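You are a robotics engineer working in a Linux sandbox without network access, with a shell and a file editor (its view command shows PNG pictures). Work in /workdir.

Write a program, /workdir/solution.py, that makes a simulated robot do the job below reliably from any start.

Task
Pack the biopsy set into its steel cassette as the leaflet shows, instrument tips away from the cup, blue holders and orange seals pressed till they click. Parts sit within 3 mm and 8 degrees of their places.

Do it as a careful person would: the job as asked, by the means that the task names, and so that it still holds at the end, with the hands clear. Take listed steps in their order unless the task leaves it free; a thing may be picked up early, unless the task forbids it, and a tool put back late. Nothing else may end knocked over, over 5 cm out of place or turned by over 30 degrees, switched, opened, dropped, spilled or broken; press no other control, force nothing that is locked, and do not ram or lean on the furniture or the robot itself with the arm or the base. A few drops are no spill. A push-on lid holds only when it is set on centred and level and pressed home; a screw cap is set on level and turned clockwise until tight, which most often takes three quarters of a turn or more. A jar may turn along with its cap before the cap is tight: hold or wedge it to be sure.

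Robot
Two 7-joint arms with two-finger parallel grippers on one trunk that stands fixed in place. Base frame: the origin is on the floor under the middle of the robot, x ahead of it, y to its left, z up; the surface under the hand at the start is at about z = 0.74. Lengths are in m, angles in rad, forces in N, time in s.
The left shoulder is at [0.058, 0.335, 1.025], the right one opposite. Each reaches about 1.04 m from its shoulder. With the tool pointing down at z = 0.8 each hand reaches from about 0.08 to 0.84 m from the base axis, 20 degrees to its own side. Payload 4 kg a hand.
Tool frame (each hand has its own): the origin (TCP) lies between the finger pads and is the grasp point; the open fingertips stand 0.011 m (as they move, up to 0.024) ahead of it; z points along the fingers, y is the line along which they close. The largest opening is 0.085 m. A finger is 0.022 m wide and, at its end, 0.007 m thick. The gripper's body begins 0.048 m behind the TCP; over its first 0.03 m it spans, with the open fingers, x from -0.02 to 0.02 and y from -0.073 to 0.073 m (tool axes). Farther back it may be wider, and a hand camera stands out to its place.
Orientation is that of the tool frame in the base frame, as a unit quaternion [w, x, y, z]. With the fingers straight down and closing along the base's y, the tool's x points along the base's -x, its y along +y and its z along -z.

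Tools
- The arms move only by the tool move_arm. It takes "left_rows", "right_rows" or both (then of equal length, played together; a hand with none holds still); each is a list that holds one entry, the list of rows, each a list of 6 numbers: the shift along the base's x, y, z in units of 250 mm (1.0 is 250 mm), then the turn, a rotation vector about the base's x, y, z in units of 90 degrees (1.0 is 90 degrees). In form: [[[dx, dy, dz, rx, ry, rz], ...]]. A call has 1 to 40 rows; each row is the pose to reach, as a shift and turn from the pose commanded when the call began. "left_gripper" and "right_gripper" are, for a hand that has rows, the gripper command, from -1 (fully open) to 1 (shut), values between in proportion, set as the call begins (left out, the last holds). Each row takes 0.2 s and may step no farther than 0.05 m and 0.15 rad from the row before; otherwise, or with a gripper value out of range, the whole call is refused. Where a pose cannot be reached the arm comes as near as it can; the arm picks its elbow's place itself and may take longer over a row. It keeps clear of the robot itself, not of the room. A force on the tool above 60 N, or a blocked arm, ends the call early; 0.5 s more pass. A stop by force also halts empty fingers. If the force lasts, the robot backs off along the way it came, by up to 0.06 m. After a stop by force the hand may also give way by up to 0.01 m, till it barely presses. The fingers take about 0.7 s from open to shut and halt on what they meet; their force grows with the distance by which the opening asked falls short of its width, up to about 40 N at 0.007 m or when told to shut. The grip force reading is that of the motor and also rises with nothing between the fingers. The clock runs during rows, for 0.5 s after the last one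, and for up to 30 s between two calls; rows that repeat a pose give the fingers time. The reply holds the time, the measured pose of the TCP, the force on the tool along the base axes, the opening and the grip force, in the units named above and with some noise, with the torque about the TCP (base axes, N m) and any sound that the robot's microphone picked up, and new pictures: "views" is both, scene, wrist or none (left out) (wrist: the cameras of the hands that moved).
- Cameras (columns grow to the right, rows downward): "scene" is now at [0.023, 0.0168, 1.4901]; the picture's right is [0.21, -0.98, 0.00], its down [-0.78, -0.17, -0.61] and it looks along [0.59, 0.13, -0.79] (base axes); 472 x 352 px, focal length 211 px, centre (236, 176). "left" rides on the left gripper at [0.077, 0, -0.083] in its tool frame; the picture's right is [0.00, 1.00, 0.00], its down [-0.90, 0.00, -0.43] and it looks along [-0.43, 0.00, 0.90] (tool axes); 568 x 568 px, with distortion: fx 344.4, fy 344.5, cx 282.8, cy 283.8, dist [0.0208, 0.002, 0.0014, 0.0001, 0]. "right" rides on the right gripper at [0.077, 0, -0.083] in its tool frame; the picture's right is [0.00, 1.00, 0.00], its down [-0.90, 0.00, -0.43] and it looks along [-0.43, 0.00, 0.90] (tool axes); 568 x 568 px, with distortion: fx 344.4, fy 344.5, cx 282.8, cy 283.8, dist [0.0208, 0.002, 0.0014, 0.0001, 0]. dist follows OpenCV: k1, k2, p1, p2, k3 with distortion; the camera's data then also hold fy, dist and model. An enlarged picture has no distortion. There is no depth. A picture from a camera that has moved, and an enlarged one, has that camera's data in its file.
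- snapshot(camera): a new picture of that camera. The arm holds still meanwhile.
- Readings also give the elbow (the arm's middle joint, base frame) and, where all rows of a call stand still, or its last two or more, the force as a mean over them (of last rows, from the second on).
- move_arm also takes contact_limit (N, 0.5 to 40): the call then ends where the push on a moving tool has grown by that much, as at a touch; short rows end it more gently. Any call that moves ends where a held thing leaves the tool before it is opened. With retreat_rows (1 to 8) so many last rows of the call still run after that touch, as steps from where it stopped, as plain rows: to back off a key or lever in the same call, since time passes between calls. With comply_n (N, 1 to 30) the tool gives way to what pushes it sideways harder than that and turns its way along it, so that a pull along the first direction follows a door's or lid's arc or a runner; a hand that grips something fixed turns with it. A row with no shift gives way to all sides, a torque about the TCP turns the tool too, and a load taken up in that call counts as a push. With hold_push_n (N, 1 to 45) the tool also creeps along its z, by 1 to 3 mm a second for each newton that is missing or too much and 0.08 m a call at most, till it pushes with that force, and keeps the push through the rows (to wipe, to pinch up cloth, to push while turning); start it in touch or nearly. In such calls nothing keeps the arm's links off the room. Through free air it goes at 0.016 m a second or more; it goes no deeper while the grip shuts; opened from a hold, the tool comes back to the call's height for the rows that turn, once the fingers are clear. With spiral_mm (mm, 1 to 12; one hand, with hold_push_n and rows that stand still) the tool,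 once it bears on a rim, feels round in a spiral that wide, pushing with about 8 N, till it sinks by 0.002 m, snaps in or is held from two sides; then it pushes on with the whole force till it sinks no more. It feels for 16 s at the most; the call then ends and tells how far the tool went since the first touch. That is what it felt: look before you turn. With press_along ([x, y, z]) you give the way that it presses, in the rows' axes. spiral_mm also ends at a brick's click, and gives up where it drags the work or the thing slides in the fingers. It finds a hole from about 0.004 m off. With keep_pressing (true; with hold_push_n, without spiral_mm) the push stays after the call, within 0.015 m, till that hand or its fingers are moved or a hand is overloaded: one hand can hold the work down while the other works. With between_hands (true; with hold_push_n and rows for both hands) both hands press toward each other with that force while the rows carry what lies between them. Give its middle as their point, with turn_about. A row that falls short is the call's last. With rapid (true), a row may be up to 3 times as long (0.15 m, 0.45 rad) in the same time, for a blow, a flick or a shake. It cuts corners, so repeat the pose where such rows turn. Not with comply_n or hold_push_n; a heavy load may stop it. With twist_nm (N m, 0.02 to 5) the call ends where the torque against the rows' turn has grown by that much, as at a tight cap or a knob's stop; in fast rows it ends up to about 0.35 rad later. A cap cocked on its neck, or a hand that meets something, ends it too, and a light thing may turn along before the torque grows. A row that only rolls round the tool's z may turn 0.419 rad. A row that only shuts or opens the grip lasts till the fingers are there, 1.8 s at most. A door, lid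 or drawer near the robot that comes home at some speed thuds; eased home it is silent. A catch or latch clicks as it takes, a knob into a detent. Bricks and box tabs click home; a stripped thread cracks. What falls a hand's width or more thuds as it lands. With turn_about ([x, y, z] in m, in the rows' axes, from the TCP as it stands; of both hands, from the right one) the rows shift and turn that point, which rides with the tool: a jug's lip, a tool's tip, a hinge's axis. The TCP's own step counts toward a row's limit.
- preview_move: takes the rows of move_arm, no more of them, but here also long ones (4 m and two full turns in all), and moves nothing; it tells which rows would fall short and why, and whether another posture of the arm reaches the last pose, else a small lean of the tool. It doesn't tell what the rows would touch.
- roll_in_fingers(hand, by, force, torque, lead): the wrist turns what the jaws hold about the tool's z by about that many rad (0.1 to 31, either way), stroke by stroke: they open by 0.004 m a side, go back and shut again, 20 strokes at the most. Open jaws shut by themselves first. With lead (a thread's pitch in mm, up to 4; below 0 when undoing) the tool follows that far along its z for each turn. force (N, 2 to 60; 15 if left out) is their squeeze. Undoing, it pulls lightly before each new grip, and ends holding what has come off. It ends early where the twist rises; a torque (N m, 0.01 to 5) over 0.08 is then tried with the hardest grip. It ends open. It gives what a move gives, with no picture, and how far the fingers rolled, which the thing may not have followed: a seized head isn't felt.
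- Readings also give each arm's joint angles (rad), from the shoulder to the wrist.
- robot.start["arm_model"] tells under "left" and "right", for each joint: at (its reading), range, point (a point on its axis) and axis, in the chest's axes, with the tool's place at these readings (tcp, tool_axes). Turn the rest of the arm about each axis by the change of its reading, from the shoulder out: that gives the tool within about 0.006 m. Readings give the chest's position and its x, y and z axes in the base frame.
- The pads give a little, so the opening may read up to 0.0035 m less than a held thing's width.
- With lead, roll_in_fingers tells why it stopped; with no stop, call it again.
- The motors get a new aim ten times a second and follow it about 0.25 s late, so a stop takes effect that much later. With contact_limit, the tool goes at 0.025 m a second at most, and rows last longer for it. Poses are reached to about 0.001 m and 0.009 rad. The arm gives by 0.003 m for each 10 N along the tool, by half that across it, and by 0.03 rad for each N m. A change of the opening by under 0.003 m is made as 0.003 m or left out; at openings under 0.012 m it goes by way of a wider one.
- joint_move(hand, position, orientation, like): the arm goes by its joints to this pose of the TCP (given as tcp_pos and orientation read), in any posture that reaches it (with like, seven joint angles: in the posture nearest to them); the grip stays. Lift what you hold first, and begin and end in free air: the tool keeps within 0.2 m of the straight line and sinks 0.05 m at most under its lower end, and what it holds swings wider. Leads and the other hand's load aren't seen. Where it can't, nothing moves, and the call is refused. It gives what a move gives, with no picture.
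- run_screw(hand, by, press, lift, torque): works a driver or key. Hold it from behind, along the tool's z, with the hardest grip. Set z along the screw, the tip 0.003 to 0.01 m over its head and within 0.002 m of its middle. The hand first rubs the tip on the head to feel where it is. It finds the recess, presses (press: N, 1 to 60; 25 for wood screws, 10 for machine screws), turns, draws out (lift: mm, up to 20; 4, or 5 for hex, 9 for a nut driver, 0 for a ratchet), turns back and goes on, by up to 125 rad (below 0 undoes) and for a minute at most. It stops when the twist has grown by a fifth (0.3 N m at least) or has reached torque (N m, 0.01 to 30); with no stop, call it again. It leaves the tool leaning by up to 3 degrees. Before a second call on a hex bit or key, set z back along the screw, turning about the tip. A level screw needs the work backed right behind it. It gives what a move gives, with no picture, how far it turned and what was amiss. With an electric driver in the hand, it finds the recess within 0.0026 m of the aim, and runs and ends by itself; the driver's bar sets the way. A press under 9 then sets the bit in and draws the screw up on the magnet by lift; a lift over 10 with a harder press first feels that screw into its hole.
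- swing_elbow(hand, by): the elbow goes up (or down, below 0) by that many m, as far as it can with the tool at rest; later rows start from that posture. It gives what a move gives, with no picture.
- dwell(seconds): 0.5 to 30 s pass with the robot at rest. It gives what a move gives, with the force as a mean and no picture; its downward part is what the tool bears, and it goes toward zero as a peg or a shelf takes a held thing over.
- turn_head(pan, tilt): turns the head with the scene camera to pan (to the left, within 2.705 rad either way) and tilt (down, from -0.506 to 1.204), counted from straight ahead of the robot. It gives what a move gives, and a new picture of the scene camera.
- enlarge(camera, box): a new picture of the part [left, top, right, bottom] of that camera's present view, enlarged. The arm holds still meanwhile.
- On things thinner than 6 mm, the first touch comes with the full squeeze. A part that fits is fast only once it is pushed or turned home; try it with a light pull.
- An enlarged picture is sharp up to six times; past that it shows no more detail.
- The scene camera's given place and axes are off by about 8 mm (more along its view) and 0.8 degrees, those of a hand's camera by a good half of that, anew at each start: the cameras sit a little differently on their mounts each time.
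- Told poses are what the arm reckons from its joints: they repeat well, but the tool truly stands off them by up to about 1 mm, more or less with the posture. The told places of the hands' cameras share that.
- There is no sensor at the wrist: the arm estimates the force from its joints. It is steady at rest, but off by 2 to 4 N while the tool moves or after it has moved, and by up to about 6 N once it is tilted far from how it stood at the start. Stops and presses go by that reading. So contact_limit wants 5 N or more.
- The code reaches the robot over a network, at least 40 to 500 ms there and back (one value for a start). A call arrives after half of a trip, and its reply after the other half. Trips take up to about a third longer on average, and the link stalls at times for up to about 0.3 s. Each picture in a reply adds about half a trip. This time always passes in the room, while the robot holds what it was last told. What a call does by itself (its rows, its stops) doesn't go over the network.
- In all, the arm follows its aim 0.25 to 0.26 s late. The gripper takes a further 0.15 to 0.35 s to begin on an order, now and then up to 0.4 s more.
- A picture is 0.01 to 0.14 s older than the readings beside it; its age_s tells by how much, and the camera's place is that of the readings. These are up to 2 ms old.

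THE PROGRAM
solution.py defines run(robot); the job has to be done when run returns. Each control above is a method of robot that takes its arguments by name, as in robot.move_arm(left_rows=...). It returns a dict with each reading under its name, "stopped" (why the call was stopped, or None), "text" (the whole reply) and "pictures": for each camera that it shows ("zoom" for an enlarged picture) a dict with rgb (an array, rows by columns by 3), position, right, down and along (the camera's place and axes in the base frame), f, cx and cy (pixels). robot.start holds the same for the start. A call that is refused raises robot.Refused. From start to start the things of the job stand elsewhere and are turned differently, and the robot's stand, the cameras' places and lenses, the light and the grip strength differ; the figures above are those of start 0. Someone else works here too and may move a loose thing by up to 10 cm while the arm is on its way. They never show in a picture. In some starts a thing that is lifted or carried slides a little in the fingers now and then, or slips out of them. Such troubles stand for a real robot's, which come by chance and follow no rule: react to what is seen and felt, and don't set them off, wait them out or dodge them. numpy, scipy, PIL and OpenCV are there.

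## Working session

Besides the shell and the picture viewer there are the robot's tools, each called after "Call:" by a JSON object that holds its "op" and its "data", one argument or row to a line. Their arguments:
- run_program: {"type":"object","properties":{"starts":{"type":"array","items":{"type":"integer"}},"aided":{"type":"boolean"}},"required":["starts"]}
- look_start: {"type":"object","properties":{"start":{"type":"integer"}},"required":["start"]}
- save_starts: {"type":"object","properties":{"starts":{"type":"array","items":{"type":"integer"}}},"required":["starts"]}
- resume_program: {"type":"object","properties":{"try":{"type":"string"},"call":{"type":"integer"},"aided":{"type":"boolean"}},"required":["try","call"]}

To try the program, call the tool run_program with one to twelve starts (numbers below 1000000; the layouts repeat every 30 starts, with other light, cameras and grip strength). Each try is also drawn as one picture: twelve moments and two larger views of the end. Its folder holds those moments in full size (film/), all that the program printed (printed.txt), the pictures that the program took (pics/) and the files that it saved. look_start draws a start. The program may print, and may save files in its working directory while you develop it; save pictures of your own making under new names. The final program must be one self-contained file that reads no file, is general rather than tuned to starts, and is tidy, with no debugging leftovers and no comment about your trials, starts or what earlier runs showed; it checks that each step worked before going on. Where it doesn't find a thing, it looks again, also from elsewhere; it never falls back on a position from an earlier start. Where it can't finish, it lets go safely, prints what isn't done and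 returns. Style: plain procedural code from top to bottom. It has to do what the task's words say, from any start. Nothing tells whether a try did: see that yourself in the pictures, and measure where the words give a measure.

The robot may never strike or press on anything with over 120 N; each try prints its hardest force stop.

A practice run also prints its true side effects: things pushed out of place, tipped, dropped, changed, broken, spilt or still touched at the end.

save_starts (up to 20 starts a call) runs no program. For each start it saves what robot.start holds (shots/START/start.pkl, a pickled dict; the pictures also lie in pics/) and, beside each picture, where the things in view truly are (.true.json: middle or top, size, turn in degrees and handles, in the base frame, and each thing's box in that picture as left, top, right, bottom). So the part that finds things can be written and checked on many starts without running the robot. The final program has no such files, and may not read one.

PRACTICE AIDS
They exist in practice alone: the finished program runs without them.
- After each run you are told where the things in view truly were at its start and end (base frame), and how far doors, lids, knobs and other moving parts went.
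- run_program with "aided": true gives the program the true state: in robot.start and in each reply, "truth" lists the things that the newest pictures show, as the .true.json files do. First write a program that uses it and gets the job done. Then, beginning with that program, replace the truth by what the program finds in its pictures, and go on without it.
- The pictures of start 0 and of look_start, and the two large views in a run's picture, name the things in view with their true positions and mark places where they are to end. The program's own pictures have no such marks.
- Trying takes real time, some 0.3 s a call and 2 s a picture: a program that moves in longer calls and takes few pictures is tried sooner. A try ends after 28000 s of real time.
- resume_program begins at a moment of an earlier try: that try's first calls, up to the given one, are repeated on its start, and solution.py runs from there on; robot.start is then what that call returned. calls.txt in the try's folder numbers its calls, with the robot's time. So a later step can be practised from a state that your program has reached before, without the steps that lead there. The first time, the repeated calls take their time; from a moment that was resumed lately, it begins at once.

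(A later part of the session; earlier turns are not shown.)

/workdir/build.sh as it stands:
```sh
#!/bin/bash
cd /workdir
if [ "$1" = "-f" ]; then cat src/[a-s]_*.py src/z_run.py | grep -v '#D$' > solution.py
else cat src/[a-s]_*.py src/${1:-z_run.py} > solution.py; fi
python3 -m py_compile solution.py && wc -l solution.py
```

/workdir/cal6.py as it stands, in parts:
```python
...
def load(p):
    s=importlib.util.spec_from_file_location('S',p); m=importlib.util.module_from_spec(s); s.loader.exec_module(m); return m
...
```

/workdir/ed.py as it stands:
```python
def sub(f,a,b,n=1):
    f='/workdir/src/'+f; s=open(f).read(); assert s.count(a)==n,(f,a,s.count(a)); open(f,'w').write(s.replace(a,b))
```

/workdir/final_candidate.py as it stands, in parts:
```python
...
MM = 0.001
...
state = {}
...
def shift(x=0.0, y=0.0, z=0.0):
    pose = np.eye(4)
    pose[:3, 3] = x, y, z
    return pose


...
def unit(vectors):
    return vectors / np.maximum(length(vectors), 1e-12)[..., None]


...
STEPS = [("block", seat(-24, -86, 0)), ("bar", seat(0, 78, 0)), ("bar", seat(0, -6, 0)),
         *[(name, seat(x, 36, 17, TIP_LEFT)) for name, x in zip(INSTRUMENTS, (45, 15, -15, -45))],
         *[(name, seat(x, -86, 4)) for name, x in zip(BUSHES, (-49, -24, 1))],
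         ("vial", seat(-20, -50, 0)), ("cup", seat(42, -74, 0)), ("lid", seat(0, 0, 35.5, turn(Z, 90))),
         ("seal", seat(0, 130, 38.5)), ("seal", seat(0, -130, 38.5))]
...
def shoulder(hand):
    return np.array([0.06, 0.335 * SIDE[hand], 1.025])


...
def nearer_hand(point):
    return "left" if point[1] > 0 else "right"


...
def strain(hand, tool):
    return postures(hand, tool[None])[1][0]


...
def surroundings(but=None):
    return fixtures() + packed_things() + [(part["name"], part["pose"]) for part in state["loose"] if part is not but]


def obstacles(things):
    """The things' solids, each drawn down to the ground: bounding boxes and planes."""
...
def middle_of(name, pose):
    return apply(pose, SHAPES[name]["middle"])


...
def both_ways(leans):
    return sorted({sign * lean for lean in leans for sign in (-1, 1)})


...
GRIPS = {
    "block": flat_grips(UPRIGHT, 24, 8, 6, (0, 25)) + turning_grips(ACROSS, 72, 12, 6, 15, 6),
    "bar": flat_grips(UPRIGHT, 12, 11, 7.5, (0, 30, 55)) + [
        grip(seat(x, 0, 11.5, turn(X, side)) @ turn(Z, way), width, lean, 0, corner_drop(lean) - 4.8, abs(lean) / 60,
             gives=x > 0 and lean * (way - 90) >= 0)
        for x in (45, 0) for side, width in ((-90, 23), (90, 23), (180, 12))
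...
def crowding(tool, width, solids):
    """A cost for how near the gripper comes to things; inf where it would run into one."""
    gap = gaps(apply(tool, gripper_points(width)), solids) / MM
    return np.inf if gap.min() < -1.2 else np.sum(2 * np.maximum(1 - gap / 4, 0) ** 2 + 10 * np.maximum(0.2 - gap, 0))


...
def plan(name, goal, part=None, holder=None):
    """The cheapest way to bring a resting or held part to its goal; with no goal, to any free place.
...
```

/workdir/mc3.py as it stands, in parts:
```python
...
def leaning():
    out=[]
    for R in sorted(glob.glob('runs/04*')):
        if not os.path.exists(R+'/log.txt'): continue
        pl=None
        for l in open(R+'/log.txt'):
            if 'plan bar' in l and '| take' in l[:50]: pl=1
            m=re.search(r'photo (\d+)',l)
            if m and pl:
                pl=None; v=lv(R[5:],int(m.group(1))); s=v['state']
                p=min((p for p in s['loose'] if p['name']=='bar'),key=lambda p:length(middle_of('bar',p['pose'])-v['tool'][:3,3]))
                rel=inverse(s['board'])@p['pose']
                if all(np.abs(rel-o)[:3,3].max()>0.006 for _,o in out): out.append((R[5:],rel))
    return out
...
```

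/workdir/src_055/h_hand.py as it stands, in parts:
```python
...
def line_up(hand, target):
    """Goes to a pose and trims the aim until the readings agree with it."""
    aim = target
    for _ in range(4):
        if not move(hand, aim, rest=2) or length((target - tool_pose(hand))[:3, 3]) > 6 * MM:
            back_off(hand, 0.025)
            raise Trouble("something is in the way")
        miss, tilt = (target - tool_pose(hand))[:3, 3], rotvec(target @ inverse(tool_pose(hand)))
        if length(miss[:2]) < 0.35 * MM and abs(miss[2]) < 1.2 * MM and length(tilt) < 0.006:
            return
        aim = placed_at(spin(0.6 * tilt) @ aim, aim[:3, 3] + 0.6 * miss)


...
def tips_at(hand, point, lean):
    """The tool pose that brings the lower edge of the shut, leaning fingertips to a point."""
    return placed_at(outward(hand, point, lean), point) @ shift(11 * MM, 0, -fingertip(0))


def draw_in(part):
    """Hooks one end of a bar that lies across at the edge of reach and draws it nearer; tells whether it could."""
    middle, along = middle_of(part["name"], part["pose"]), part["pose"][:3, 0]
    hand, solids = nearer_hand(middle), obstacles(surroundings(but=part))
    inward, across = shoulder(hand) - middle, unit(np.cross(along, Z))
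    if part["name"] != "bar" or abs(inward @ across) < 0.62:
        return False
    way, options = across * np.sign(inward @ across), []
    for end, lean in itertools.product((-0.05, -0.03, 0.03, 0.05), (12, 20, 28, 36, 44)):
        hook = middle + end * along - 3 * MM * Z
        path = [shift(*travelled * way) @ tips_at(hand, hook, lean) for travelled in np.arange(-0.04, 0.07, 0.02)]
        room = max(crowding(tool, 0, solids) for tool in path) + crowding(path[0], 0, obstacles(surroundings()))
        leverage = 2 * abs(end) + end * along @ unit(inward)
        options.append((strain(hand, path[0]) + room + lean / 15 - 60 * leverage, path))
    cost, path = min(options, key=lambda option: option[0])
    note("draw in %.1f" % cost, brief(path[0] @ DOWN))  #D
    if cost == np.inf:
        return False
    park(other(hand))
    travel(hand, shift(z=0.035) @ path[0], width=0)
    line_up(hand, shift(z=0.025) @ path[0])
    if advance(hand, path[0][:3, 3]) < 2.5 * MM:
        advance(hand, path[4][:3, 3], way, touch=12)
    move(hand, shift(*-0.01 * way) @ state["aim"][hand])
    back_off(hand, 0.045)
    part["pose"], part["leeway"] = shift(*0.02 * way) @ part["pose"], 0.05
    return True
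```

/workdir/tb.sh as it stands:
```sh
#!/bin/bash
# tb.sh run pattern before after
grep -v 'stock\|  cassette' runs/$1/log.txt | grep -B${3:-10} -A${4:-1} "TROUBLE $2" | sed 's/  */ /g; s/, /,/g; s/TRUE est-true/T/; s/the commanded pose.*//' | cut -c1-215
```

Call:
{"op": "run_program", "data": {
  "starts": [524,500,522,526,527,501,503,504,505,506,507,508],
  "aided": true
}}

```text
start 524: the program ran to its end; ended at 1576 s after 891 calls; force stops 0; side effects: none; picture: runs/057_start524/film.png
truly, at the start (base frame, m): ball probe middle [0.468, 0.254, 0.765], turned 180.0 degrees; blunt obturator middle [0.468, 0.322, 0.765], turned 180.0 degrees; tissue tamper middle [0.468, 0.22, 0.765], turned 180.0 degrees; depth gauge middle [0.467, 0.289, 0.765], turned -180.0 degrees; white guide bush middle [0.579, -0.184, 0.762], turned -122.0 degrees; black guide bush middle [0.56, -0.215, 0.762], turned -90.0 degrees; pink guide bush middle [0.625, -0.299, 0.754], turned -141.0 degrees; small steel cup middle [0.678, -0.301, 0.754], turned -44.0 degrees; steam indicator vial middle [0.561, -0.333, 0.756], turned 92.0 degrees; cassette lid middle [0.452, 0.05, 0.766], turned -90.0 degrees; notched silicone bar middle [0.607, 0.386, 0.75], turned 69.0 degrees; notched silicone bar middle [0.625, 0.25, 0.759], turned -90.0 degrees; silicone guide block middle [0.645, -0.205, 0.755], turned -90.0 degrees; tamper seal middle [0.333, -0.046, 0.748], turned 42.0 degrees; tamper seal middle [0.505, -0.21, 0.756], turned 160.0 degrees; biopsy set board middle [0.535, 0.05, 0.755], turned -90.0 degrees
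truly, at the end (base frame, m): ball probe middle [0.571, 0.092, 0.769], turned -91.0 degrees; blunt obturator middle [0.601, 0.093, 0.769], turned -91.0 degrees; tissue tamper middle [0.631, 0.092, 0.769], turned -90.0 degrees; depth gauge middle [0.661, 0.091, 0.769], turned -90.0 degrees; white guide bush middle [0.566, -0.036, 0.771], turned -137.0 degrees; black guide bush middle [0.591, -0.036, 0.771], turned -100.0 degrees; pink guide bush middle [0.616, -0.037, 0.771], turned -139.0 degrees; small steel cup middle [0.657, -0.025, 0.766], turned -13.0 degrees; steam indicator vial middle [0.595, 0.0, 0.768], turned -162.0 degrees; cassette lid middle [0.615, 0.049, 0.798], turned -90.0 degrees; notched silicone bar middle [0.615, 0.043, 0.764], turned -90.0 degrees; notched silicone bar middle [0.616, 0.127, 0.764], turned -91.0 degrees; silicone guide block middle [0.59, -0.037, 0.76], turned -91.0 degrees; tamper seal middle [0.616, 0.179, 0.8], turned 24.0 degrees; tamper seal middle [0.614, -0.081, 0.8], turned 175.0 degrees
Mishap with the bar: it is no longer there
Mishap with the bar: it does not go in
Mishap with the cup: it has slid in the fingers
The set is packed and sealed.

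start 500: the program ran to its end; ended at 1748 s after 939 calls; force stops 0; side effects: none; picture: runs/057_start500/film.png
truly, at the start (base frame, m): ball probe middle [0.568, 0.154, 0.765], turned 180.0 degrees; blunt obturator middle [0.568, 0.222, 0.765], turned 180.0 degrees; tissue tamper middle [0.568, 0.12, 0.765], turned 180.0 degrees; depth gauge middle [0.567, 0.189, 0.765], turned -180.0 degrees; white guide bush middle [0.778, -0.358, 0.746], turned 3.0 degrees; black guide bush middle [0.779, -0.297, 0.762], turned 174.0 degrees; pink guide bush middle [0.614, -0.417, 0.754], turned -177.0 degrees; small steel cup middle [0.697, -0.23, 0.762], turned -15.0 degrees; steam indicator vial middle [0.877, -0.29, 0.756], turned -110.0 degrees; cassette lid middle [0.552, -0.05, 0.766], turned -90.0 degrees; notched silicone bar middle [0.508, 0.331, 0.746], turned 36.0 degrees; notched silicone bar middle [0.586, 0.333, 0.746], turned 2.0 degrees; silicone guide block middle [0.704, -0.338, 0.755], turned 157.0 degrees; tamper seal middle [0.598, -0.299, 0.756], turned -68.0 degrees; tamper seal middle [0.503, -0.3, 0.756], turned -33.0 degrees; biopsy set board middle [0.635, -0.05, 0.755], turned -90.0 degrees
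truly, at the end (base frame, m): ball probe middle [0.67, -0.007, 0.769], turned -90.0 degrees; blunt obturator middle [0.7, -0.006, 0.769], turned -91.0 degrees; tissue tamper middle [0.73, -0.007, 0.769], turned -90.0 degrees; depth gauge middle [0.76, -0.007, 0.769], turned -90.0 degrees; white guide bush middle [0.666, -0.135, 0.771], turned 156.0 degrees; black guide bush middle [0.691, -0.135, 0.771], turned 174.0 degrees; pink guide bush middle [0.716, -0.136, 0.771], turned -143.0 degrees; small steel cup middle [0.757, -0.124, 0.766], turned -17.0 degrees; steam indicator vial middle [0.695, -0.1, 0.768], turned -123.0 degrees; cassette lid middle [0.714, -0.05, 0.798], turned -90.0 degrees; notched silicone bar middle [0.715, -0.056, 0.764], turned 90.0 degrees; notched silicone bar middle [0.715, 0.028, 0.764], turned 90.0 degrees; silicone guide block middle [0.69, -0.136, 0.76], turned 90.0 degrees; tamper seal middle [0.714, -0.18, 0.8], turned -74.0 degrees
Mishap with the white bush: it slipped out of the fingers
Mishap with the white bush: the fingers missed it
Mishap with the white bush: the fingers missed it
Mishap with the lid: it slipped out of the fingers
Mishap with the seal: it slipped out of the fingers
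The set is packed and sealed.

start 522: the program ran to its end; ended at 1171 s after 717 calls; force stops 0; side effects: none; picture: runs/057_start522/film.png
truly, at the start (base frame, m): ball probe middle [0.517, 0.104, 0.765], turned 180.0 degrees; blunt obturator middle [0.517, 0.172, 0.765], turned -180.0 degrees; tissue tamper middle [0.517, 0.07, 0.765], turned -180.0 degrees; depth gauge middle [0.517, 0.139, 0.765], turned 180.0 degrees; white guide bush middle [0.638, -0.324, 0.762], turned 105.0 degrees; black guide bush middle [0.619, -0.383, 0.762], turned 6.0 degrees; pink guide bush middle [0.398, -0.115, 0.754], turned 41.0 degrees; small steel cup middle [0.696, -0.406, 0.758], turned 116.0 degrees; steam indicator vial middle [0.48, -0.385, 0.764], turned -125.0 degrees; cassette lid middle [0.502, -0.1, 0.766], turned -90.0 degrees; notched silicone bar middle [0.449, 0.254, 0.746], turned 62.0 degrees; notched silicone bar middle [0.704, 0.208, 0.752], turned 90.0 degrees; silicone guide block middle [0.695, -0.355, 0.755], turned -90.0 degrees; tamper seal middle [0.805, -0.392, 0.748], turned -107.0 degrees; tamper seal middle [0.5, -0.43, 0.748], turned -158.0 degrees; biopsy set board middle [0.585, -0.1, 0.755], turned -90.0 degrees
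truly, at the end (base frame, m): ball probe middle [0.62, -0.057, 0.769], turned -90.0 degrees; blunt obturator middle [0.649, -0.057, 0.769], turned -90.0 degrees; tissue tamper middle [0.679, -0.056, 0.769], turned -90.0 degrees; depth gauge middle [0.711, -0.057, 0.769], turned -90.0 degrees; white guide bush middle [0.616, -0.186, 0.771], turned 110.0 degrees; black guide bush middle [0.641, -0.186, 0.772], turned 23.0 degrees; pink guide bush middle [0.666, -0.186, 0.771], turned -56.0 degrees; small steel cup middle [0.707, -0.175, 0.766], turned 159.0 degrees; steam indicator vial middle [0.645, -0.15, 0.768], turned 174.0 degrees; cassette lid middle [0.665, -0.101, 0.798], turned -90.0 degrees; notched silicone bar middle [0.665, -0.022, 0.764], turned 90.0 degrees; notched silicone bar middle [0.665, -0.106, 0.764], turned 90.0 degrees; silicone guide block middle [0.64, -0.186, 0.76], turned -90.0 degrees; tamper seal middle [0.664, -0.23, 0.8], turned -65.0 degrees
Mishap with the yellow obturator: it slipped out of the fingers
The set is packed and sealed.

start 526: the program ran to its end; ended at 1307 s after 711 calls; force stops 0; side effects: none; picture: runs/057_start526/film.png
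truly, at the start (base frame, m): ball probe middle [0.518, 0.254, 0.765], turned 180.0 degrees; blunt obturator middle [0.518, 0.322, 0.765], turned 180.0 degrees; tissue tamper middle [0.518, 0.22, 0.765], turned 180.0 degrees; depth gauge middle [0.517, 0.289, 0.765], turned -180.0 degrees; white guide bush middle [0.61, -0.175, 0.762], turned -90.0 degrees; black guide bush middle [0.61, -0.215, 0.762], turned -90.0 degrees; pink guide bush middle [0.396, -0.224, 0.754], turned -109.0 degrees; small steel cup middle [0.527, -0.309, 0.754], turned -82.0 degrees; steam indicator vial middle [0.599, -0.277, 0.756], turned 13.0 degrees; cassette lid middle [0.502, 0.05, 0.766], turned -90.0 degrees; notched silicone bar middle [0.736, 0.332, 0.754], turned 85.0 degrees; notched silicone bar middle [0.608, 0.415, 0.746], turned 74.0 degrees; silicone guide block middle [0.695, -0.205, 0.755], turned -90.0 degrees; tamper seal middle [0.803, -0.201, 0.748], turned -63.0 degrees; tamper seal middle [0.802, -0.298, 0.748], turned -28.0 degrees; biopsy set board middle [0.585, 0.05, 0.755], turned -90.0 degrees
truly, at the end (base frame, m): ball probe middle [0.62, 0.093, 0.769], turned -91.0 degrees; blunt obturator middle [0.651, 0.094, 0.769], turned -90.0 degrees; tissue tamper middle [0.681, 0.094, 0.769], turned -90.0 degrees; depth gauge middle [0.711, 0.093, 0.769], turned -90.0 degrees; white guide bush middle [0.616, -0.035, 0.771], turned -113.0 degrees; black guide bush middle [0.641, -0.035, 0.771], turned -98.0 degrees; pink guide bush middle [0.666, -0.036, 0.771], turned -72.0 degrees; small steel cup middle [0.707, -0.024, 0.766], turned -8.0 degrees; steam indicator vial middle [0.645, 0.001, 0.768], turned 43.0 degrees; cassette lid middle [0.666, 0.05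, 0.798], turned -90.0 degrees; notched silicone bar middle [0.666, 0.128, 0.764], turned -90.0 degrees; notched silicone bar middle [0.665, 0.044, 0.764], turned 89.0 degrees; silicone guide block middle [0.641, -0.036, 0.76], turned -90.0 degrees; tamper seal middle [0.664, -0.08, 0.8], turned -33.0 degrees
The set is packed and sealed.

start 527: the program ran to its end; ended at 1381 s after 727 calls; force stops 0; side effects: none; picture: runs/057_start527/film.png
truly, at the start (base frame, m): ball probe middle [0.468, 0.204, 0.765], turned 180.0 degrees; blunt obturator middle [0.468, 0.272, 0.765], turned 180.0 degrees; tissue tamper middle [0.468, 0.17, 0.765], turned 180.0 degrees; depth gauge middle [0.467, 0.239, 0.765], turned -180.0 degrees; white guide bush middle [0.584, -0.229, 0.762], turned 77.0 degrees; black guide bush middle [0.56, -0.265, 0.762], turned -90.0 degrees; pink guide bush middle [0.642, -0.169, 0.762], turned -61.0 degrees; small steel cup middle [0.522, -0.378, 0.754], turned -37.0 degrees; steam indicator vial middle [0.348, -0.206, 0.756], turned -151.0 degrees; cassette lid middle [0.452, 0.0, 0.766], turned -90.0 degrees; notched silicone bar middle [0.658, 0.273, 0.754], turned -152.0 degrees; notched silicone bar middle [0.625, 0.2, 0.759], turned -90.0 degrees; silicone guide block middle [0.665, -0.285, 0.755], turned 6.0 degrees; tamper seal middle [0.392, -0.335, 0.748], turned -72.0 degrees; tamper seal middle [0.714, -0.304, 0.748], turned 49.0 degrees; biopsy set board middle [0.535, 0.0, 0.755], turned -90.0 degrees
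truly, at the end (base frame, m): ball probe middle [0.569, 0.043, 0.769], turned -90.0 degrees; blunt obturator middle [0.6, 0.043, 0.769], turned -90.0 degrees; tissue tamper middle [0.629, 0.043, 0.769], turned -90.0 degrees; depth gauge middle [0.66, 0.043, 0.769], turned -90.0 degrees; white guide bush middle [0.566, -0.086, 0.771], turned 67.0 degrees; black guide bush middle [0.591, -0.086, 0.771], turned -77.0 degrees; pink guide bush middle [0.616, -0.086, 0.771], turned -56.0 degrees; small steel cup middle [0.657, -0.074, 0.766], turned -82.0 degrees; steam indicator vial middle [0.595, -0.05, 0.768], turned -136.0 degrees; cassette lid middle [0.615, 0.0, 0.798], turned -90.0 degrees; notched silicone bar middle [0.615, 0.078, 0.764], turned 90.0 degrees; notched silicone bar middle [0.615, -0.006, 0.764], turned -90.0 degrees; silicone guide block middle [0.591, -0.086, 0.76], turned 90.0 degrees; tamper seal middle [0.614, -0.13, 0.8], turned 136.0 degrees
The set is packed and sealed.

start 501: the program ran to its end; ended at 1308 s after 722 calls; force stops 0; side effects: none; picture: runs/057_start501/film.png
truly, at the start (base frame, m): ball probe middle [0.568, 0.154, 0.765], turned 180.0 degrees; blunt obturator middle [0.568, 0.222, 0.765], turned 180.0 degrees; tissue tamper middle [0.568, 0.12, 0.765], turned 180.0 degrees; depth gauge middle [0.567, 0.189, 0.765], turned -180.0 degrees; white guide bush middle [0.66, -0.275, 0.762], turned -90.0 degrees; black guide bush middle [0.683, -0.349, 0.754], turned -150.0 degrees; pink guide bush middle [0.868, -0.367, 0.754], turned -98.0 degrees; small steel cup middle [0.543, -0.29, 0.762], turned -150.0 degrees; steam indicator vial middle [0.454, -0.173, 0.756], turned 92.0 degrees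; cassette lid middle [0.552, -0.05, 0.766], turned -90.0 degrees; notched silicone bar middle [0.812, 0.218, 0.753], turned 0.0 degrees; notched silicone bar middle [0.725, 0.15, 0.759], turned -90.0 degrees; silicone guide block middle [0.745, -0.305, 0.755], turned -90.0 degrees; tamper seal middle [0.524, -0.378, 0.748], turned -177.0 degrees; tamper seal middle [0.453, -0.227, 0.751], turned -120.0 degrees; biopsy set board middle [0.635, -0.05, 0.755], turned -90.0 degrees
truly, at the end (base frame, m): ball probe middle [0.67, -0.007, 0.769], turned -90.0 degrees; blunt obturator middle [0.7, -0.006, 0.769], turned -91.0 degrees; tissue tamper middle [0.73, -0.007, 0.769], turned -90.0 degrees; depth gauge middle [0.76, -0.006, 0.769], turned -90.0 degrees; white guide bush middle [0.666, -0.135, 0.771], turned -90.0 degrees; black guide bush middle [0.69, -0.135, 0.771], turned -118.0 degrees; pink guide bush middle [0.716, -0.136, 0.771], turned -110.0 degrees; small steel cup middle [0.757, -0.123, 0.766], turned 164.0 degrees; cassette lid middle [0.715, -0.05, 0.798], turned -90.0 degrees; notched silicone bar middle [0.715, 0.028, 0.764], turned 90.0 degrees; notched silicone bar middle [0.715, -0.056, 0.764], turned -90.0 degrees; silicone guide block middle [0.69, -0.136, 0.76], turned -90.0 degrees; tamper seal middle [0.714, -0.18, 0.8], turned -161.0 degrees
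The set is packed and sealed.

start 503: the program ran to its end; ended at 1320 s after 713 calls; force stops 0; side effects: none; picture: runs/057_start503/film.png
truly, at the start (base frame, m): ball probe middle [0.518, 0.254, 0.765], turned 180.0 degrees; blunt obturator middle [0.518, 0.322, 0.765], turned 180.0 degrees; tissue tamper middle [0.518, 0.22, 0.765], turned 180.0 degrees; depth gauge middle [0.517, 0.289, 0.765], turned -180.0 degrees; white guide bush middle [0.633, -0.257, 0.746], turned -10.0 degrees; black guide bush middle [0.61, -0.215, 0.762], turned -90.0 degrees; pink guide bush middle [0.394, 0.043, 0.754], turned -157.0 degrees; small steel cup middle [0.603, -0.302, 0.754], turned 136.0 degrees; steam indicator vial middle [0.638, -0.168, 0.764], turned 163.0 degrees; cassette lid middle [0.502, 0.05, 0.766], turned -90.0 degrees; notched silicone bar middle [0.675, 0.3, 0.759], turned -90.0 degrees; notched silicone bar middle [0.652, 0.373, 0.751], turned 90.0 degrees; silicone guide block middle [0.722, -0.203, 0.755], turned 127.0 degrees; tamper seal middle [0.494, -0.28, 0.748], turned -28.0 degrees; tamper seal middle [0.423, -0.293, 0.748], turned -99.0 degrees; biopsy set board middle [0.585, 0.05, 0.755], turned -90.0 degrees
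truly, at the end (base frame, m): ball probe middle [0.621, 0.094, 0.769], turned -90.0 degrees; blunt obturator middle [0.651, 0.093, 0.769], turned -90.0 degrees; tissue tamper middle [0.681, 0.094, 0.769], turned -90.0 degrees; depth gauge middle [0.711, 0.093, 0.769], turned -90.0 degrees; white guide bush middle [0.616, -0.036, 0.771], turned 33.0 degrees; pink guide bush middle [0.666, -0.036, 0.771], turned 176.0 degrees; small steel cup middle [0.707, -0.024, 0.766], turned -164.0 degrees; steam indicator vial middle [0.645, 0.0, 0.768], turned 178.0 degrees; cassette lid middle [0.666, 0.05, 0.798], turned -90.0 degrees; notched silicone bar middle [0.665, 0.044, 0.764], turned -90.0 degrees; notched silicone bar middle [0.666, 0.128, 0.764], turned 90.0 degrees; silicone guide block middle [0.641, -0.036, 0.76], turned 90.0 degrees; tamper seal middle [0.665, -0.08, 0.8], turned -68.0 degrees
The set is packed and sealed.

start 504: the program ran to its end; ended at 1249 s after 747 calls; force stops 0; side effects: none; picture: runs/057_start504/film.png
truly, at the start (base frame, m): ball probe middle [0.468, 0.204, 0.765], turned 180.0 degrees; blunt obturator middle [0.468, 0.272, 0.765], turned 180.0 degrees; tissue tamper middle [0.468, 0.17, 0.765], turned 180.0 degrees; depth gauge middle [0.467, 0.239, 0.765], turned -180.0 degrees; white guide bush middle [0.581, -0.25, 0.762], turned 116.0 degrees; black guide bush middle [0.672, -0.289, 0.762], turned 157.0 degrees; pink guide bush middle [0.43, -0.225, 0.762], turned 64.0 degrees; small steel cup middle [0.733, -0.304, 0.754], turned 109.0 degrees; steam indicator vial middle [0.363, -0.37, 0.756], turned 65.0 degrees; cassette lid middle [0.452, 0.0, 0.766], turned -90.0 degrees; notched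 silicone bar middle [0.561, 0.421, 0.746], turned -65.0 degrees; notched silicone bar middle [0.625, 0.2, 0.759], turned -90.0 degrees; silicone guide block middle [0.645, -0.255, 0.755], turned -90.0 degrees; tamper seal middle [0.676, -0.344, 0.748], turned 177.0 degrees; tamper seal middle [0.335, 0.018, 0.748], turned 110.0 degrees; biopsy set board middle [0.535, 0.0, 0.755], turned -90.0 degrees
truly, at the end (base frame, m): ball probe middle [0.57, 0.044, 0.769], turned -91.0 degrees; blunt obturator middle [0.6, 0.044, 0.769], turned -90.0 degrees; tissue tamper middle [0.631, 0.043, 0.769], turned -90.0 degrees; depth gauge middle [0.66, 0.044, 0.769], turned -90.0 degrees; white guide bush middle [0.566, -0.085, 0.771], turned 67.0 degrees; black guide bush middle [0.591, -0.085, 0.771], turned 172.0 degrees; pink guide bush middle [0.616, -0.086, 0.771], turned 99.0 degrees; small steel cup middle [0.657, -0.074, 0.766], turned 124.0 degrees; steam indicator vial middle [0.595, -0.05, 0.768], turned 109.0 degrees; cassette lid middle [0.616, 0.001, 0.798], turned -90.0 degrees; notched silicone bar middle [0.616, 0.078, 0.764], turned 90.0 degrees; notched silicone bar middle [0.615, -0.006, 0.764], turned -90.0 degrees; silicone guide block middle [0.591, -0.086, 0.76], turned -90.0 degrees; tamper seal middle [0.614, -0.13, 0.8], turned -167.0 degrees; tamper seal middle [0.616, 0.13, 0.8], turned 36.0 degrees
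Mishap with the white bush: it slipped out of the fingers
The set is packed and sealed.

start 505: the program ran to its end; ended at 1438 s after 794 calls; force stops 0; side effects: none; picture: runs/057_start505/film.png
truly, at the start (base frame, m): ball probe middle [0.518, 0.154, 0.765], turned 180.0 degrees; blunt obturator middle [0.518, 0.222, 0.765], turned 180.0 degrees; tissue tamper middle [0.518, 0.12, 0.765], turned 180.0 degrees; depth gauge middle [0.517, 0.189, 0.765], turned -180.0 degrees; white guide bush middle [0.659, -0.333, 0.762], turned -130.0 degrees; black guide bush middle [0.657, -0.273, 0.762], turned -100.0 degrees; pink guide bush middle [0.59, -0.374, 0.754], turned -82.0 degrees; small steel cup middle [0.561, -0.316, 0.762], turned -50.0 degrees; steam indicator vial middle [0.464, -0.337, 0.764], turned 147.0 degrees; cassette lid middle [0.502, -0.05, 0.766], turned -90.0 degrees; notched silicone bar middle [0.515, 0.278, 0.746], turned -90.0 degrees; notched silicone bar middle [0.731, 0.224, 0.754], turned -113.0 degrees; silicone guide block middle [0.727, -0.334, 0.755], turned -7.0 degrees; tamper seal middle [0.39, -0.045, 0.748], turned 42.0 degrees; tamper seal middle [0.793, -0.358, 0.748], turned 177.0 degrees; biopsy set board middle [0.585, -0.05, 0.755], turned -90.0 degrees
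truly, at the end (base frame, m): ball probe middle [0.62, -0.007, 0.769], turned -90.0 degrees; blunt obturator middle [0.65, -0.007, 0.769], turned -90.0 degrees; tissue tamper middle [0.679, -0.006, 0.769], turned -90.0 degrees; depth gauge middle [0.71, -0.007, 0.769], turned -90.0 degrees; white guide bush middle [0.615, -0.136, 0.771], turned -115.0 degrees; black guide bush middle [0.641, -0.136, 0.771], turned -98.0 degrees; pink guide bush middle [0.665, -0.136, 0.771], turned -52.0 degrees; small steel cup middle [0.707, -0.124, 0.766], turned -93.0 degrees; steam indicator vial middle [0.645, -0.1, 0.768], turned -123.0 degrees; cassette lid middle [0.665, -0.05, 0.798], turned -90.0 degrees; notched silicone bar middle [0.665, 0.028, 0.764], turned 90.0 degrees; notched silicone bar middle [0.665, -0.056, 0.764], turned 90.0 degrees; silicone guide block middle [0.64, -0.136, 0.76], turned -90.0 degrees; tamper seal middle [0.664, -0.18, 0.8], turned 116.0 degrees
Mishap with the lid: it has slid in the fingers
Mishap with the seal: it slipped out of the fingers
The set is packed and sealed.

start 506: the program ran to its end; ended at 1257 s after 688 calls; force stops 0; side effects: none; picture: runs/057_start506/film.png
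truly, at the start (base frame, m): ball probe middle [0.468, 0.154, 0.765], turned 180.0 degrees; blunt obturator middle [0.468, 0.222, 0.765], turned 180.0 degrees; tissue tamper middle [0.468, 0.12, 0.765], turned 180.0 degrees; depth gauge middle [0.467, 0.189, 0.765], turned -180.0 degrees; white guide bush middle [0.56, -0.275, 0.762], turned -90.0 degrees; black guide bush middle [0.56, -0.315, 0.762], turned -90.0 degrees; pink guide bush middle [0.791, -0.314, 0.754], turned -41.0 degrees; small steel cup middle [0.408, -0.421, 0.754], turned -35.0 degrees; steam indicator vial middle [0.739, -0.334, 0.756], turned 66.0 degrees; cassette lid middle [0.452, -0.05, 0.766], turned -90.0 degrees; notched silicone bar middle [0.757, 0.272, 0.746], turned -143.0 degrees; notched silicone bar middle [0.625, 0.15, 0.759], turned -90.0 degrees; silicone guide block middle [0.632, -0.349, 0.754], turned -134.0 degrees; tamper seal middle [0.481, -0.395, 0.748], turned -44.0 degrees; tamper seal middle [0.484, -0.3, 0.756], turned -1.0 degrees; biopsy set board middle [0.535, -0.05, 0.755], turned -90.0 degrees
truly, at the end (base frame, m): ball probe middle [0.57, -0.005, 0.769], turned -90.0 degrees; blunt obturator middle [0.6, -0.006, 0.769], turned -90.0 degrees; tissue tamper middle [0.63, -0.006, 0.769], turned -90.0 degrees; depth gauge middle [0.661, -0.006, 0.769], turned -90.0 degrees; white guide bush middle [0.566, -0.135, 0.772], turned -111.0 degrees; black guide bush middle [0.591, -0.135, 0.771], turned -53.0 degrees; pink guide bush middle [0.616, -0.135, 0.772], turned -65.0 degrees; small steel cup middle [0.657, -0.123, 0.766], turned 101.0 degrees; steam indicator vial middle [0.595, -0.099, 0.768], turned 66.0 degrees; cassette lid middle [0.615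, -0.05, 0.798], turned -90.0 degrees; notched silicone bar middle [0.615, 0.029, 0.764], turned 90.0 degrees; notched silicone bar middle [0.615, -0.055, 0.764], turned -90.0 degrees; silicone guide block middle [0.591, -0.135, 0.76], turned -90.0 degrees; tamper seal middle [0.614, -0.179, 0.8], turned -62.0 degrees
The set is packed and sealed.

start 507: the program ran to its end; ended at 1206 s after 752 calls; force stops 0; side effects: none; picture: runs/057_start507/film.png
truly, at the start (base frame, m): ball probe middle [0.568, 0.204, 0.765], turned 180.0 degrees; blunt obturator middle [0.568, 0.272, 0.765], turned 180.0 degrees; tissue tamper middle [0.568, 0.17, 0.765], turned 180.0 degrees; depth gauge middle [0.567, 0.239, 0.765], turned -180.0 degrees; white guide bush middle [0.66, -0.225, 0.762], turned -90.0 degrees; black guide bush middle [0.718, -0.223, 0.762], turned 0.0 degrees; pink guide bush middle [0.736, -0.183, 0.762], turned 149.0 degrees; small steel cup middle [0.865, -0.326, 0.754], turned 7.0 degrees; steam indicator vial middle [0.796, -0.199, 0.764], turned -45.0 degrees; cassette lid middle [0.552, 0.0, 0.766], turned -90.0 degrees; notched silicone bar middle [0.765, 0.294, 0.754], turned 90.0 degrees; notched silicone bar middle [0.61, 0.373, 0.746], turned 94.0 degrees; silicone guide block middle [0.697, -0.284, 0.755], turned -5.0 degrees; tamper seal middle [0.601, -0.356, 0.748], turned 147.0 degrees; tamper seal middle [0.44, -0.018, 0.748], turned 17.0 degrees; biopsy set board middle [0.635, 0.0, 0.755], turned -90.0 degrees
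truly, at the end (base frame, m): ball probe middle [0.67, 0.043, 0.769], turned -90.0 degrees; blunt obturator middle [0.7, 0.044, 0.769], turned -90.0 degrees; tissue tamper middle [0.73, 0.043, 0.769], turned -90.0 degrees; depth gauge middle [0.761, 0.042, 0.769], turned -90.0 degrees; white guide bush middle [0.666, -0.086, 0.771], turned -114.0 degrees; black guide bush middle [0.69, -0.087, 0.771], turned -7.0 degrees; pink guide bush middle [0.716, -0.086, 0.771], turned 147.0 degrees; small steel cup middle [0.758, -0.074, 0.766], turned 8.0 degrees; steam indicator vial middle [0.695, -0.05, 0.768], turned -35.0 degrees; cassette lid middle [0.715, 0.0, 0.798], turned -90.0 degrees; notched silicone bar middle [0.715, 0.078, 0.764], turned -90.0 degrees; notched silicone bar middle [0.715, -0.006, 0.764], turned 90.0 degrees; silicone guide block middle [0.691, -0.086, 0.76], turned -90.0 degrees; tamper seal middle [0.715, -0.13, 0.8], turned 163.0 degrees; tamper seal middle [0.716, 0.13, 0.8], turned 6.0 degrees
Mishap with the bar: it is no longer there
Mishap with the vial: it has slid in the fingers
The set is packed and sealed.

start 508: the program ran to its end; ended at 1539 s after 805 calls; force stops 0; side effects: none; picture: runs/057_start508/film.png
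truly, at the start (base frame, m): ball probe middle [0.568, 0.204, 0.765], turned 180.0 degrees; blunt obturator middle [0.568, 0.272, 0.765], turned 180.0 degrees; tissue tamper middle [0.568, 0.17, 0.765], turned 180.0 degrees; depth gauge middle [0.567, 0.239, 0.765], turned -180.0 degrees; white guide bush middle [0.66, -0.225, 0.762], turned -90.0 degrees; black guide bush middle [0.742, -0.315, 0.746], turned -172.0 degrees; pink guide bush middle [0.527, -0.231, 0.762], turned -37.0 degrees; small steel cup middle [0.618, -0.333, 0.754], turned -11.0 degrees; steam indicator vial middle [0.433, -0.083, 0.756], turned 147.0 degrees; cassette lid middle [0.552, 0.0, 0.766], turned -90.0 degrees; notched silicone bar middle [0.556, 0.379, 0.746], turned 19.0 degrees; notched silicone bar middle [0.741, 0.317, 0.751], turned 90.0 degrees; silicone guide block middle [0.745, -0.255, 0.755], turned -90.0 degrees; tamper seal middle [0.725, -0.346, 0.748], turned -46.0 degrees; tamper seal middle [0.478, -0.343, 0.748], turned 4.0 degrees; biopsy set board middle [0.635, 0.0, 0.755], turned -90.0 degrees
truly, at the end (base frame, m): ball probe middle [0.669, 0.044, 0.769], turned -90.0 degrees; blunt obturator middle [0.699, 0.044, 0.769], turned -90.0 degrees; tissue tamper middle [0.729, 0.043, 0.769], turned -90.0 degrees; depth gauge middle [0.759, 0.044, 0.769], turned -90.0 degrees; white guide bush middle [0.665, -0.085, 0.771], turned -113.0 degrees; black guide bush middle [0.69, -0.085, 0.771], turned -141.0 degrees; pink guide bush middle [0.715, -0.085, 0.771], turned -6.0 degrees; small steel cup middle [0.756, -0.073, 0.766], turned -59.0 degrees; steam indicator vial middle [0.695, -0.05, 0.768], turned -153.0 degrees; cassette lid middle [0.714,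 0.0, 0.798], turned -90.0 degrees; notched silicone bar middle [0.714, 0.078, 0.764], turned 90.0 degrees; notched silicone bar middle [0.714, -0.006, 0.764], turned 90.0 degrees; silicone guide block middle [0.69, -0.085, 0.76], turned -90.0 degrees; tamper seal middle [0.714, -0.13, 0.8], turned 0.0 degrees
Mishap with the black bush: it has slid in the fingers
Mishap with the cup: it slipped out of the fingers
The set is packed and sealed.
```

```bash
cd /workdir; rm -rf src_057; cp -r src src_057; grep -v 'stock\|  cassette' runs/057_start500/log.txt | sed -n '/STEP white/,/STEP black/p' | grep 'examine\|settled\|plan\|TROUBLE\|last look\|opens\|INSERTED' | sed 's/  */ /g; s/, /,/g; s/TRUE est-true/T/' | cut -c1-190; ./tb.sh 057_start500 "white" 5 0 | cut -c1-130
```

```text
 782.2 148 examine white bush 0.66/0 0.66/1 [779.0,-343.5,743.4] [62.8,64.2,-72.7] T [1.1,0.2,-0.7] yaw 3.0 tilt 86 (est 82.2)
 782.2 150 settled [778.6,-342.9,745.2] [65.4,66.9,-70.1] T [0.9,0.6,0.2] yaw 3.0 tilt 86 (est 86.0)
 782.2 151 plan white bush 22.34 341 | pinch right g46 7.4 [773,-374,770,-15,-9,91] | place right g46 7.0 [509,-253,779,2,4,-45] | take right g16 1.1 [507,-251,774,-56,23,125] | place right 
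 782.2 151 opens 8
 793.7 151 last look white bush 0.70 0.60 [-0.3,0.2,-0.0] [0.0,0.0,0.4] T [0.6,0.8,0.2] yaw 3.0 tilt 86 (est 86.0)
 800.7 151 TROUBLE white bush it slipped out of the fingers
 809.9 159 examine white bush 0.57/0 0.57/1 [798.9,-344.6,742.8] [59.9,66.4,-67.6] T [1.4,0.1,-1.4] yaw -171.0 tilt 90 (est 82.8)
 809.9 161 settled [797.8,-344.4,745.2] [60.7,69.7,-65.1] T [0.7,0.2,0.2] yaw -171.0 tilt 90 (est 86.0)
 809.9 163 plan white bush 22.35 341 | pinch right g46 7.4 [796,-376,770,-15,-10,98] | place right g46 7.0 [509,-253,779,2,4,-45] | take right g16 1.1 [507,-251,774,-56,23,125] | place right
 809.9 163 opens 8
 826.8 163 last look white bush 0.61 0.62 [-0.4,0.3,-0.0] [0.0,0.0,0.2] T [0.4,0.5,0.2] yaw -171.0 tilt 90 (est 86.0)
 836.1 163 TROUBLE white bush the fingers missed it
 912.9 190 examine white bush 0.47/0 0.49/1 [806.0,-341.7,749.1] [55.3,90.2,-68.4] T [-0.1,1.2,1.3] yaw -170.0 tilt 90 (est 96.9)
 912.9 193 settled [807.2,-342.7,745.2] [60.1,70.1,-64.4] T [0.4,-0.1,0.2] yaw -170.0 tilt 90 (est 86.0)
 912.9 195 plan white bush 22.39 343 | pinch right g49 7.4 [806,-375,770,10,-14,-80] | place right g49 7.1 [522,-266,779,-2,-4,-45] | take right g16 1.1 [524,-268,774,19,45,-42] | place righ
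 912.9 195 opens 8
 930.8 195 last look white bush 0.75 0.55 [-0.3,-0.7,-0.1] [-0.0,-0.0,-0.0] T [0.1,-0.7,0.1] yaw -170.0 tilt 90 (est 86.0)
 942.4 195 TROUBLE white bush the fingers missed it
1019.9 219 examine white bush 0.67/0 0.67/1 [716.3,-371.8,744.0] [66.3,64.4,-73.7] T [0.8,0.8,-0.6] yaw -4.0 tilt 86 (est 84.2)
1019.9 222 settled [716.1,-371.5,745.1] [67.7,65.5,-72.6] T [0.6,1.0,0.1] yaw -4.0 tilt 86 (est 86.0)
1019.9 224 plan white bush 6.70 77 | pick right g18 1.7 [715,-401,768,13,12,-91] | place right g18 1.8 [710,-299,779,45,-59,65] | take right g12 0.0 [712,-279,788,0,-8,0] | seat right g12 0.
1019.9 224 opens 8
1033.0 224 last look white bush 0.75 0.40 [-0.4,-1.1,-0.1] [-0.0,0.0,0.0] T [0.2,-0.1,0.0] yaw -4.0 tilt 86 (est 86.0)
1074.4 227 examine white bush 0.77/0 0.77/1 [716.1,-276.9,747.6] [0.0,-0.5,0.2] T [1.0,1.1,0.1] yaw 142.0 tilt 0 (est 0.5)
1074.4 228 settled [715.8,-276.8,747.8] [-0.0,0.0,0.2] T [0.8,1.2,0.4] yaw 142.0 tilt 0 (est 0.0)
1074.4 230 plan white bush 0.10 16 | pick right g12 0.0 [713,-277,788,0,-8,0] | seat right g12 0.1 [663,-135,796,0,-8,0]
1074.4 230 opens 8
1083.0 230 last look white bush 0.91 0.62 [0.2,-0.3,-0.1] [-0.0,0.1,-0.0] T [1.0,0.9,0.3] yaw 142.0 tilt 0 (est 0.1)
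1114.5 230 INSERTED white bush -0.5 clicks 0
 795.3 151 r [767.6,-374.5,791.3] [-14.6,-8.8,91.4] err [0.3,-0.1,-0.2] F [0.0,-1.8,-0.9] w 0.0211 0.1
 797.8 151 r [773.3,-374.2,770.1] [-14.6,-8.8,91.4] err [0.4,0.0,-0.4] F [0.9,-2.1,0.6] w 0.0211 0.0
 799.3 151 r [773.7,-374.2,772.6] [-14.6,-9.0,91.4] err [0.8,0.0,2.1] F [-0.9,-0.7,0.7] w 0.0093 37.7
 800.7 151 r [773.1,-374.4,800.1] [-14.6,-8.8,91.4] err [0.2,-0.2,-0.4] F [-0.4,-2.6,-1.5] w 0.0 30.1 stopped in row 4 (right hand
 800.7 151 LOST white bush
 800.7 151 TROUBLE white bush it slipped out of the fingers
--
 828.5 163 r [790.0,-376.9,791.3] [-14.7,-9.8,97.8] err [-0.1,0.1,-0.2] F [0.8,-2.5,-1.8] w 0.0211 0.1
 831.0 163 r [795.8,-376.2,770.5] [-14.7,-9.8,97.8] err [0.2,-0.1,0.1] F [-1.8,-2.9,-0.3] w 0.0211 0.0
 832.5 163 r [796.3,-377.2,774.6] [-15.0,-9.9,97.7] err [0.7,-1.1,4.2] F [-1.0,-2.8,3.3] w 0.0 27.7
 834.2 163 r [796.1,-376.9,774.6] [-15.0,-9.9,97.7] err [0.5,-0.8,4.2] F [1.3,-1.1,-1.5] w 0.0208 0.0
 836.1 163 r [784.2,-379.1,818.3] [-15.0,-9.9,97.7] err [-0.4,-0.4,0.2] F [-1.1,-2.1,-4.0] w 0.0208 0.1
 836.1 163 TROUBLE white bush the fingers missed it
--
 935.1 195 r [799.8,-376.5,791.4] [9.7,-14.0,-80.2] err [0.6,0.1,-0.2] F [0.8,-0.1,-0.8] w 0.0205 0.0
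 937.6 195 r [805.8,-375.1,770.1] [9.6,-14.0,-80.2] err [1.0,0.5,-0.3] F [2.4,-2.9,0.5] w 0.0205 0.1
 938.9 195 r [805.7,-375.1,770.3] [9.6,-14.0,-80.2] err [0.9,0.5,-0.1] F [2.5,-2.6,0.4] w 0.0 30.9
 940.4 195 r [805.7,-375.1,770.2] [9.6,-14.0,-80.2] err [0.9,0.5,-0.2] F [2.5,-2.5,0.2] w 0.0208 0.1
 942.4 195 r [795.0,-376.3,813.5] [9.6,-14.0,-80.2] err [0.7,0.8,-0.2] F [0.5,-0.2,-1.9] w 0.0208 0.1
 942.4 195 TROUBLE white bush the fingers missed it
```

```bash
cd /workdir && python3 - <<'EOF'
from ed import sub
sub('h_hand.py','''    """Hooks one end of a bar that lies across at the edge of reach and draws it nearer; tells whether it could."""
    middle, along = middle_of(part["name"], part["pose"]), part["pose"][:3, 0]
    hand, solids = nearer_hand(middle), obstacles(surroundings(but=part))
    inward, across = shoulder(hand) - middle, unit(np.cross(along, Z))
    if part["name"] != "bar" or abs(inward @ across) < 0.62:
        return False
    way, options = across * np.sign(inward @ across), []
    for end, lean in itertools.product((-0.05, -0.03, 0.03, 0.05), (12, 20, 28, 36, 44)):
        hook = middle + end * along - 3 * MM * Z
''','''    """Draws a part nearer from the edge of reach, a bar sideways and a lying part endways; tells whether it could."""
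    middle, axes, is_bar = middle_of(part["name"], part["pose"]), part["pose"][:3, :3].T, part["name"] == "bar"
    hand, solids = nearer_hand(middle), obstacles(surroundings(but=part))
    aside = axes[0] if is_bar else np.cross(axes[2], Z)
    inward, way = shoulder(hand) - middle, np.cross(aside, Z)
    if abs(inward @ way) < 0.62:
        return False
    way, options = unit(way) * np.sign(inward @ way), []
    for end, lean in itertools.product(both_ways((0.03, 0.05) if is_bar else (0, 7 * MM)), (12, 20, 28, 36, 44)):
        hook = middle + end * aside - 3 * MM * Z
''')
sub('h_hand.py','leverage = 2 * abs(end) + end * along @ unit(inward)','leverage = 2 * abs(end) + end * aside @ unit(inward)')
EOF
./build.sh -f; grep -B3 -m1 'examine white' runs/057_start500/log.txt | grep photo | tail -1; grep -A12 -m1 'examine white' runs/057_start500/log.txt | grep photo | head -1; cat > dr1.py <<'EOF'
import sys,pickle,glob,re,numpy as np,solution as S
L=open('runs/057_start500/log.txt').read(); i=L.index('last look white'); n=int(re.findall(r'photo (\d+)',L[:i])[-1])
v=pickle.load(open('runs/057_start500/v%03d.pkl'%n,'rb')); S.state.update(v['state']); S.state['doubts']=[]
part=[p for p in S.state['loose'] if p['name']=='white bush'][0]; P=part['pose']
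for dx in (0,-.02,-.054,-.1):
    part['pose']=S.shift(dx)@P; st=S.plan('white bush',S.state['cassette']@S.STEPS[7][1],part)
    print(dx,[(str(a),h[0],int(g)) for a,h,g,_ in st],S.GRIPS['bush'][st[0][2]]['width'])
part['pose']=P
for f in ('park','line_up','move','back_off'): setattr(S,f,lambda *a,**k:None)
S.travel=lambda h,t,**k:print('travel',np.round(t[:3,3]*1e3),np.round(t[:3,2],2))
S.advance=lambda h,p,*a,**k:print('advance',np.round(p*1e3)) or 0
cr=S.crowding; log=[]
S.crowding=lambda *a:log.append(cr(*a)) or log[-1]
print(S.middle_of('white bush',P).round(4),S.draw_in(part)); print(np.array(log).reshape(3,5,7)[...,:6].max(2).round(1))
EOF
python3 dr1.py
```

```text
1860 solution.py
 782.2   145     photo 82 right
 793.7   151     photo 83 right
0 [('pinch', 'r', 46), ('place', 'r', 46), ('take', 'r', 16), ('place', 'r', 16), ('take', 'r', 12), ('seat', 'r', 12)] 0.013000000000000001
-0.02 [('pick', 'r', 18), ('place', 'r', 18), ('take', 'r', 12), ('seat', 'r', 12)] 0.013000000000000001
-0.054 [('pick', 'r', 18), ('place', 'r', 18), ('take', 'r', 12), ('seat', 'r', 12)] 0.013000000000000001
-0.1 [('pick', 'r', 18), ('place', 'r', 18), ('take', 'r', 12), ('seat', 'r', 12)] 0.013000000000000001
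[ 0.7791 -0.3654  0.7467] FalseTraceback (most recent call last):
  File "/workdir/dr1.py", line 14, in <module>
    print(S.middle_of('white bush',P).round(4),S.draw_in(part)); print(np.array(log).reshape(3,5,7)[...,:6].max(2).round(1))
                                                                       ~~~~~~~~~~~~~~~~~~~~~^^^^^^^
ValueError: cannot reshape array of size 0 into shape (3,5,7)
```

```bash
cd /workdir && python3 - <<'EOF'
s=open('src/h_hand.py').read()
a=s.index('def draw_in(part):'); b=s.index('    cost, path = min(options, key=lambda option: option[0])')
s=s[:a]+'''def draw_in(part):
    """Hooks a part that lies at the edge of reach, a bar by one end, and draws it nearer; tells whether it could."""
    middle, is_bar = middle_of(part["name"], part["pose"]), part["name"] == "bar"
    hand, solids = nearer_hand(middle), obstacles(surroundings(but=part))
    inward = shoulder(hand) - middle
    aside = part["pose"][:3, 0] if is_bar else unit(np.cross(inward, Z))
    way = unit(np.cross(aside, Z))
    if abs(inward @ way) < 0.62 or (abs(part["pose"][2, 2]) > 0.5 and not is_bar):
        return False
    way, options = way * np.sign(inward @ way), []
    for end, lean in itertools.product(both_ways((0.03, 0.05) if is_bar else (0, 7 * MM)), (12, 20, 28, 36, 44)):
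        hook = middle + end * aside - 3 * MM * Z
        path = [shift(*travelled * way) @ tips_at(hand, hook, lean) for travelled in np.arange(-0.04, 0.07, 0.02)]
        room = max(crowding(tool, 0, solids) for tool in path) + crowding(path[0], 0, obstacles(surroundings()))
        purchase = 2 * abs(end) + end * aside @ unit(inward) if is_bar else -abs(end)
        options.append((strain(hand, path[0]) + room + lean / 15 - 60 * purchase, path))
'''+s[b:]
open('src/h_hand.py','w').write(s)
EOF
./build.sh -f; python3 dr1.py | tail -6; grep -c '| pinch' runs/05[4-7]*/log.txt | grep -v ':0'; grep -h 'plan ' runs/0[34]*/log.txt | awk '{for(i=1;i<=NF;i++) if($i=="|"){ if ($(i+4)>=7) print $4,$5,$(i+2),$(i+3),$(i+4),$(i+5),$(i+6); break}}' | sed 's/[0-9.]* \(left\|right\)/\1/' | sort | awk '{k=$1" "$2; if(n[k]++<4) print}' | head -24
```

```text
1861 solution.py
advance [ 821. -367.  770.]
advance [ 741. -364.  770.]
[ 0.7791 -0.3654  0.7467] True
[[0.  0.  0.  0.  0. ]
 [0.  0.  0.  0.  0. ]
 [0.1 0.1 0.1 0.1 0.1]]
runs/054_start59/log.txt:1
runs/054_start89/log.txt:1
runs/057_start500/log.txt:3
bar left g28 7.1 [743, 247,
black bushleft g34 28.0 [668, 55,
black bushleft g35 25.9 [724, -99,
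pink bushright g12 19.4 [691, -59,
pink bushright g31 32.7 [689, -55,
pink bushright g33 14.6 [710, -139,
pink bushright g40 17.9 [575, -149,
purple gaugeleft g7 22.1 [804, 88,
purple gaugeright g20 10.8 [759, -24,
red probeleft g32 23.1 [637, 193,
red probeleft g39 24.5 [632, 136,
red probeleft g39 26.0 [632, 136,
red probeleft g48 25.2 [632, 136,
red proberight g16 8.7 [622, -62,
red proberight g17 8.5 [620, 36,
red proberight g17 8.7 [671, -15,
red proberight g17 9.0 [619, 79,
vial left g5 12.4 [624, -34,
vial right g54 17.6 [734, 15,
white bushleft g44 11.7 [802, 14,
white bushright g17 7.5 [650, -21,
white bushright g33 18.4 [623, -64,
white bushright g44 19.9 [806, 13,
yellow obturatorleft g6 9.6 [650, 43,
```

```bash
cd /workdir
./build.sh
```

```text
1911 solution.py
```

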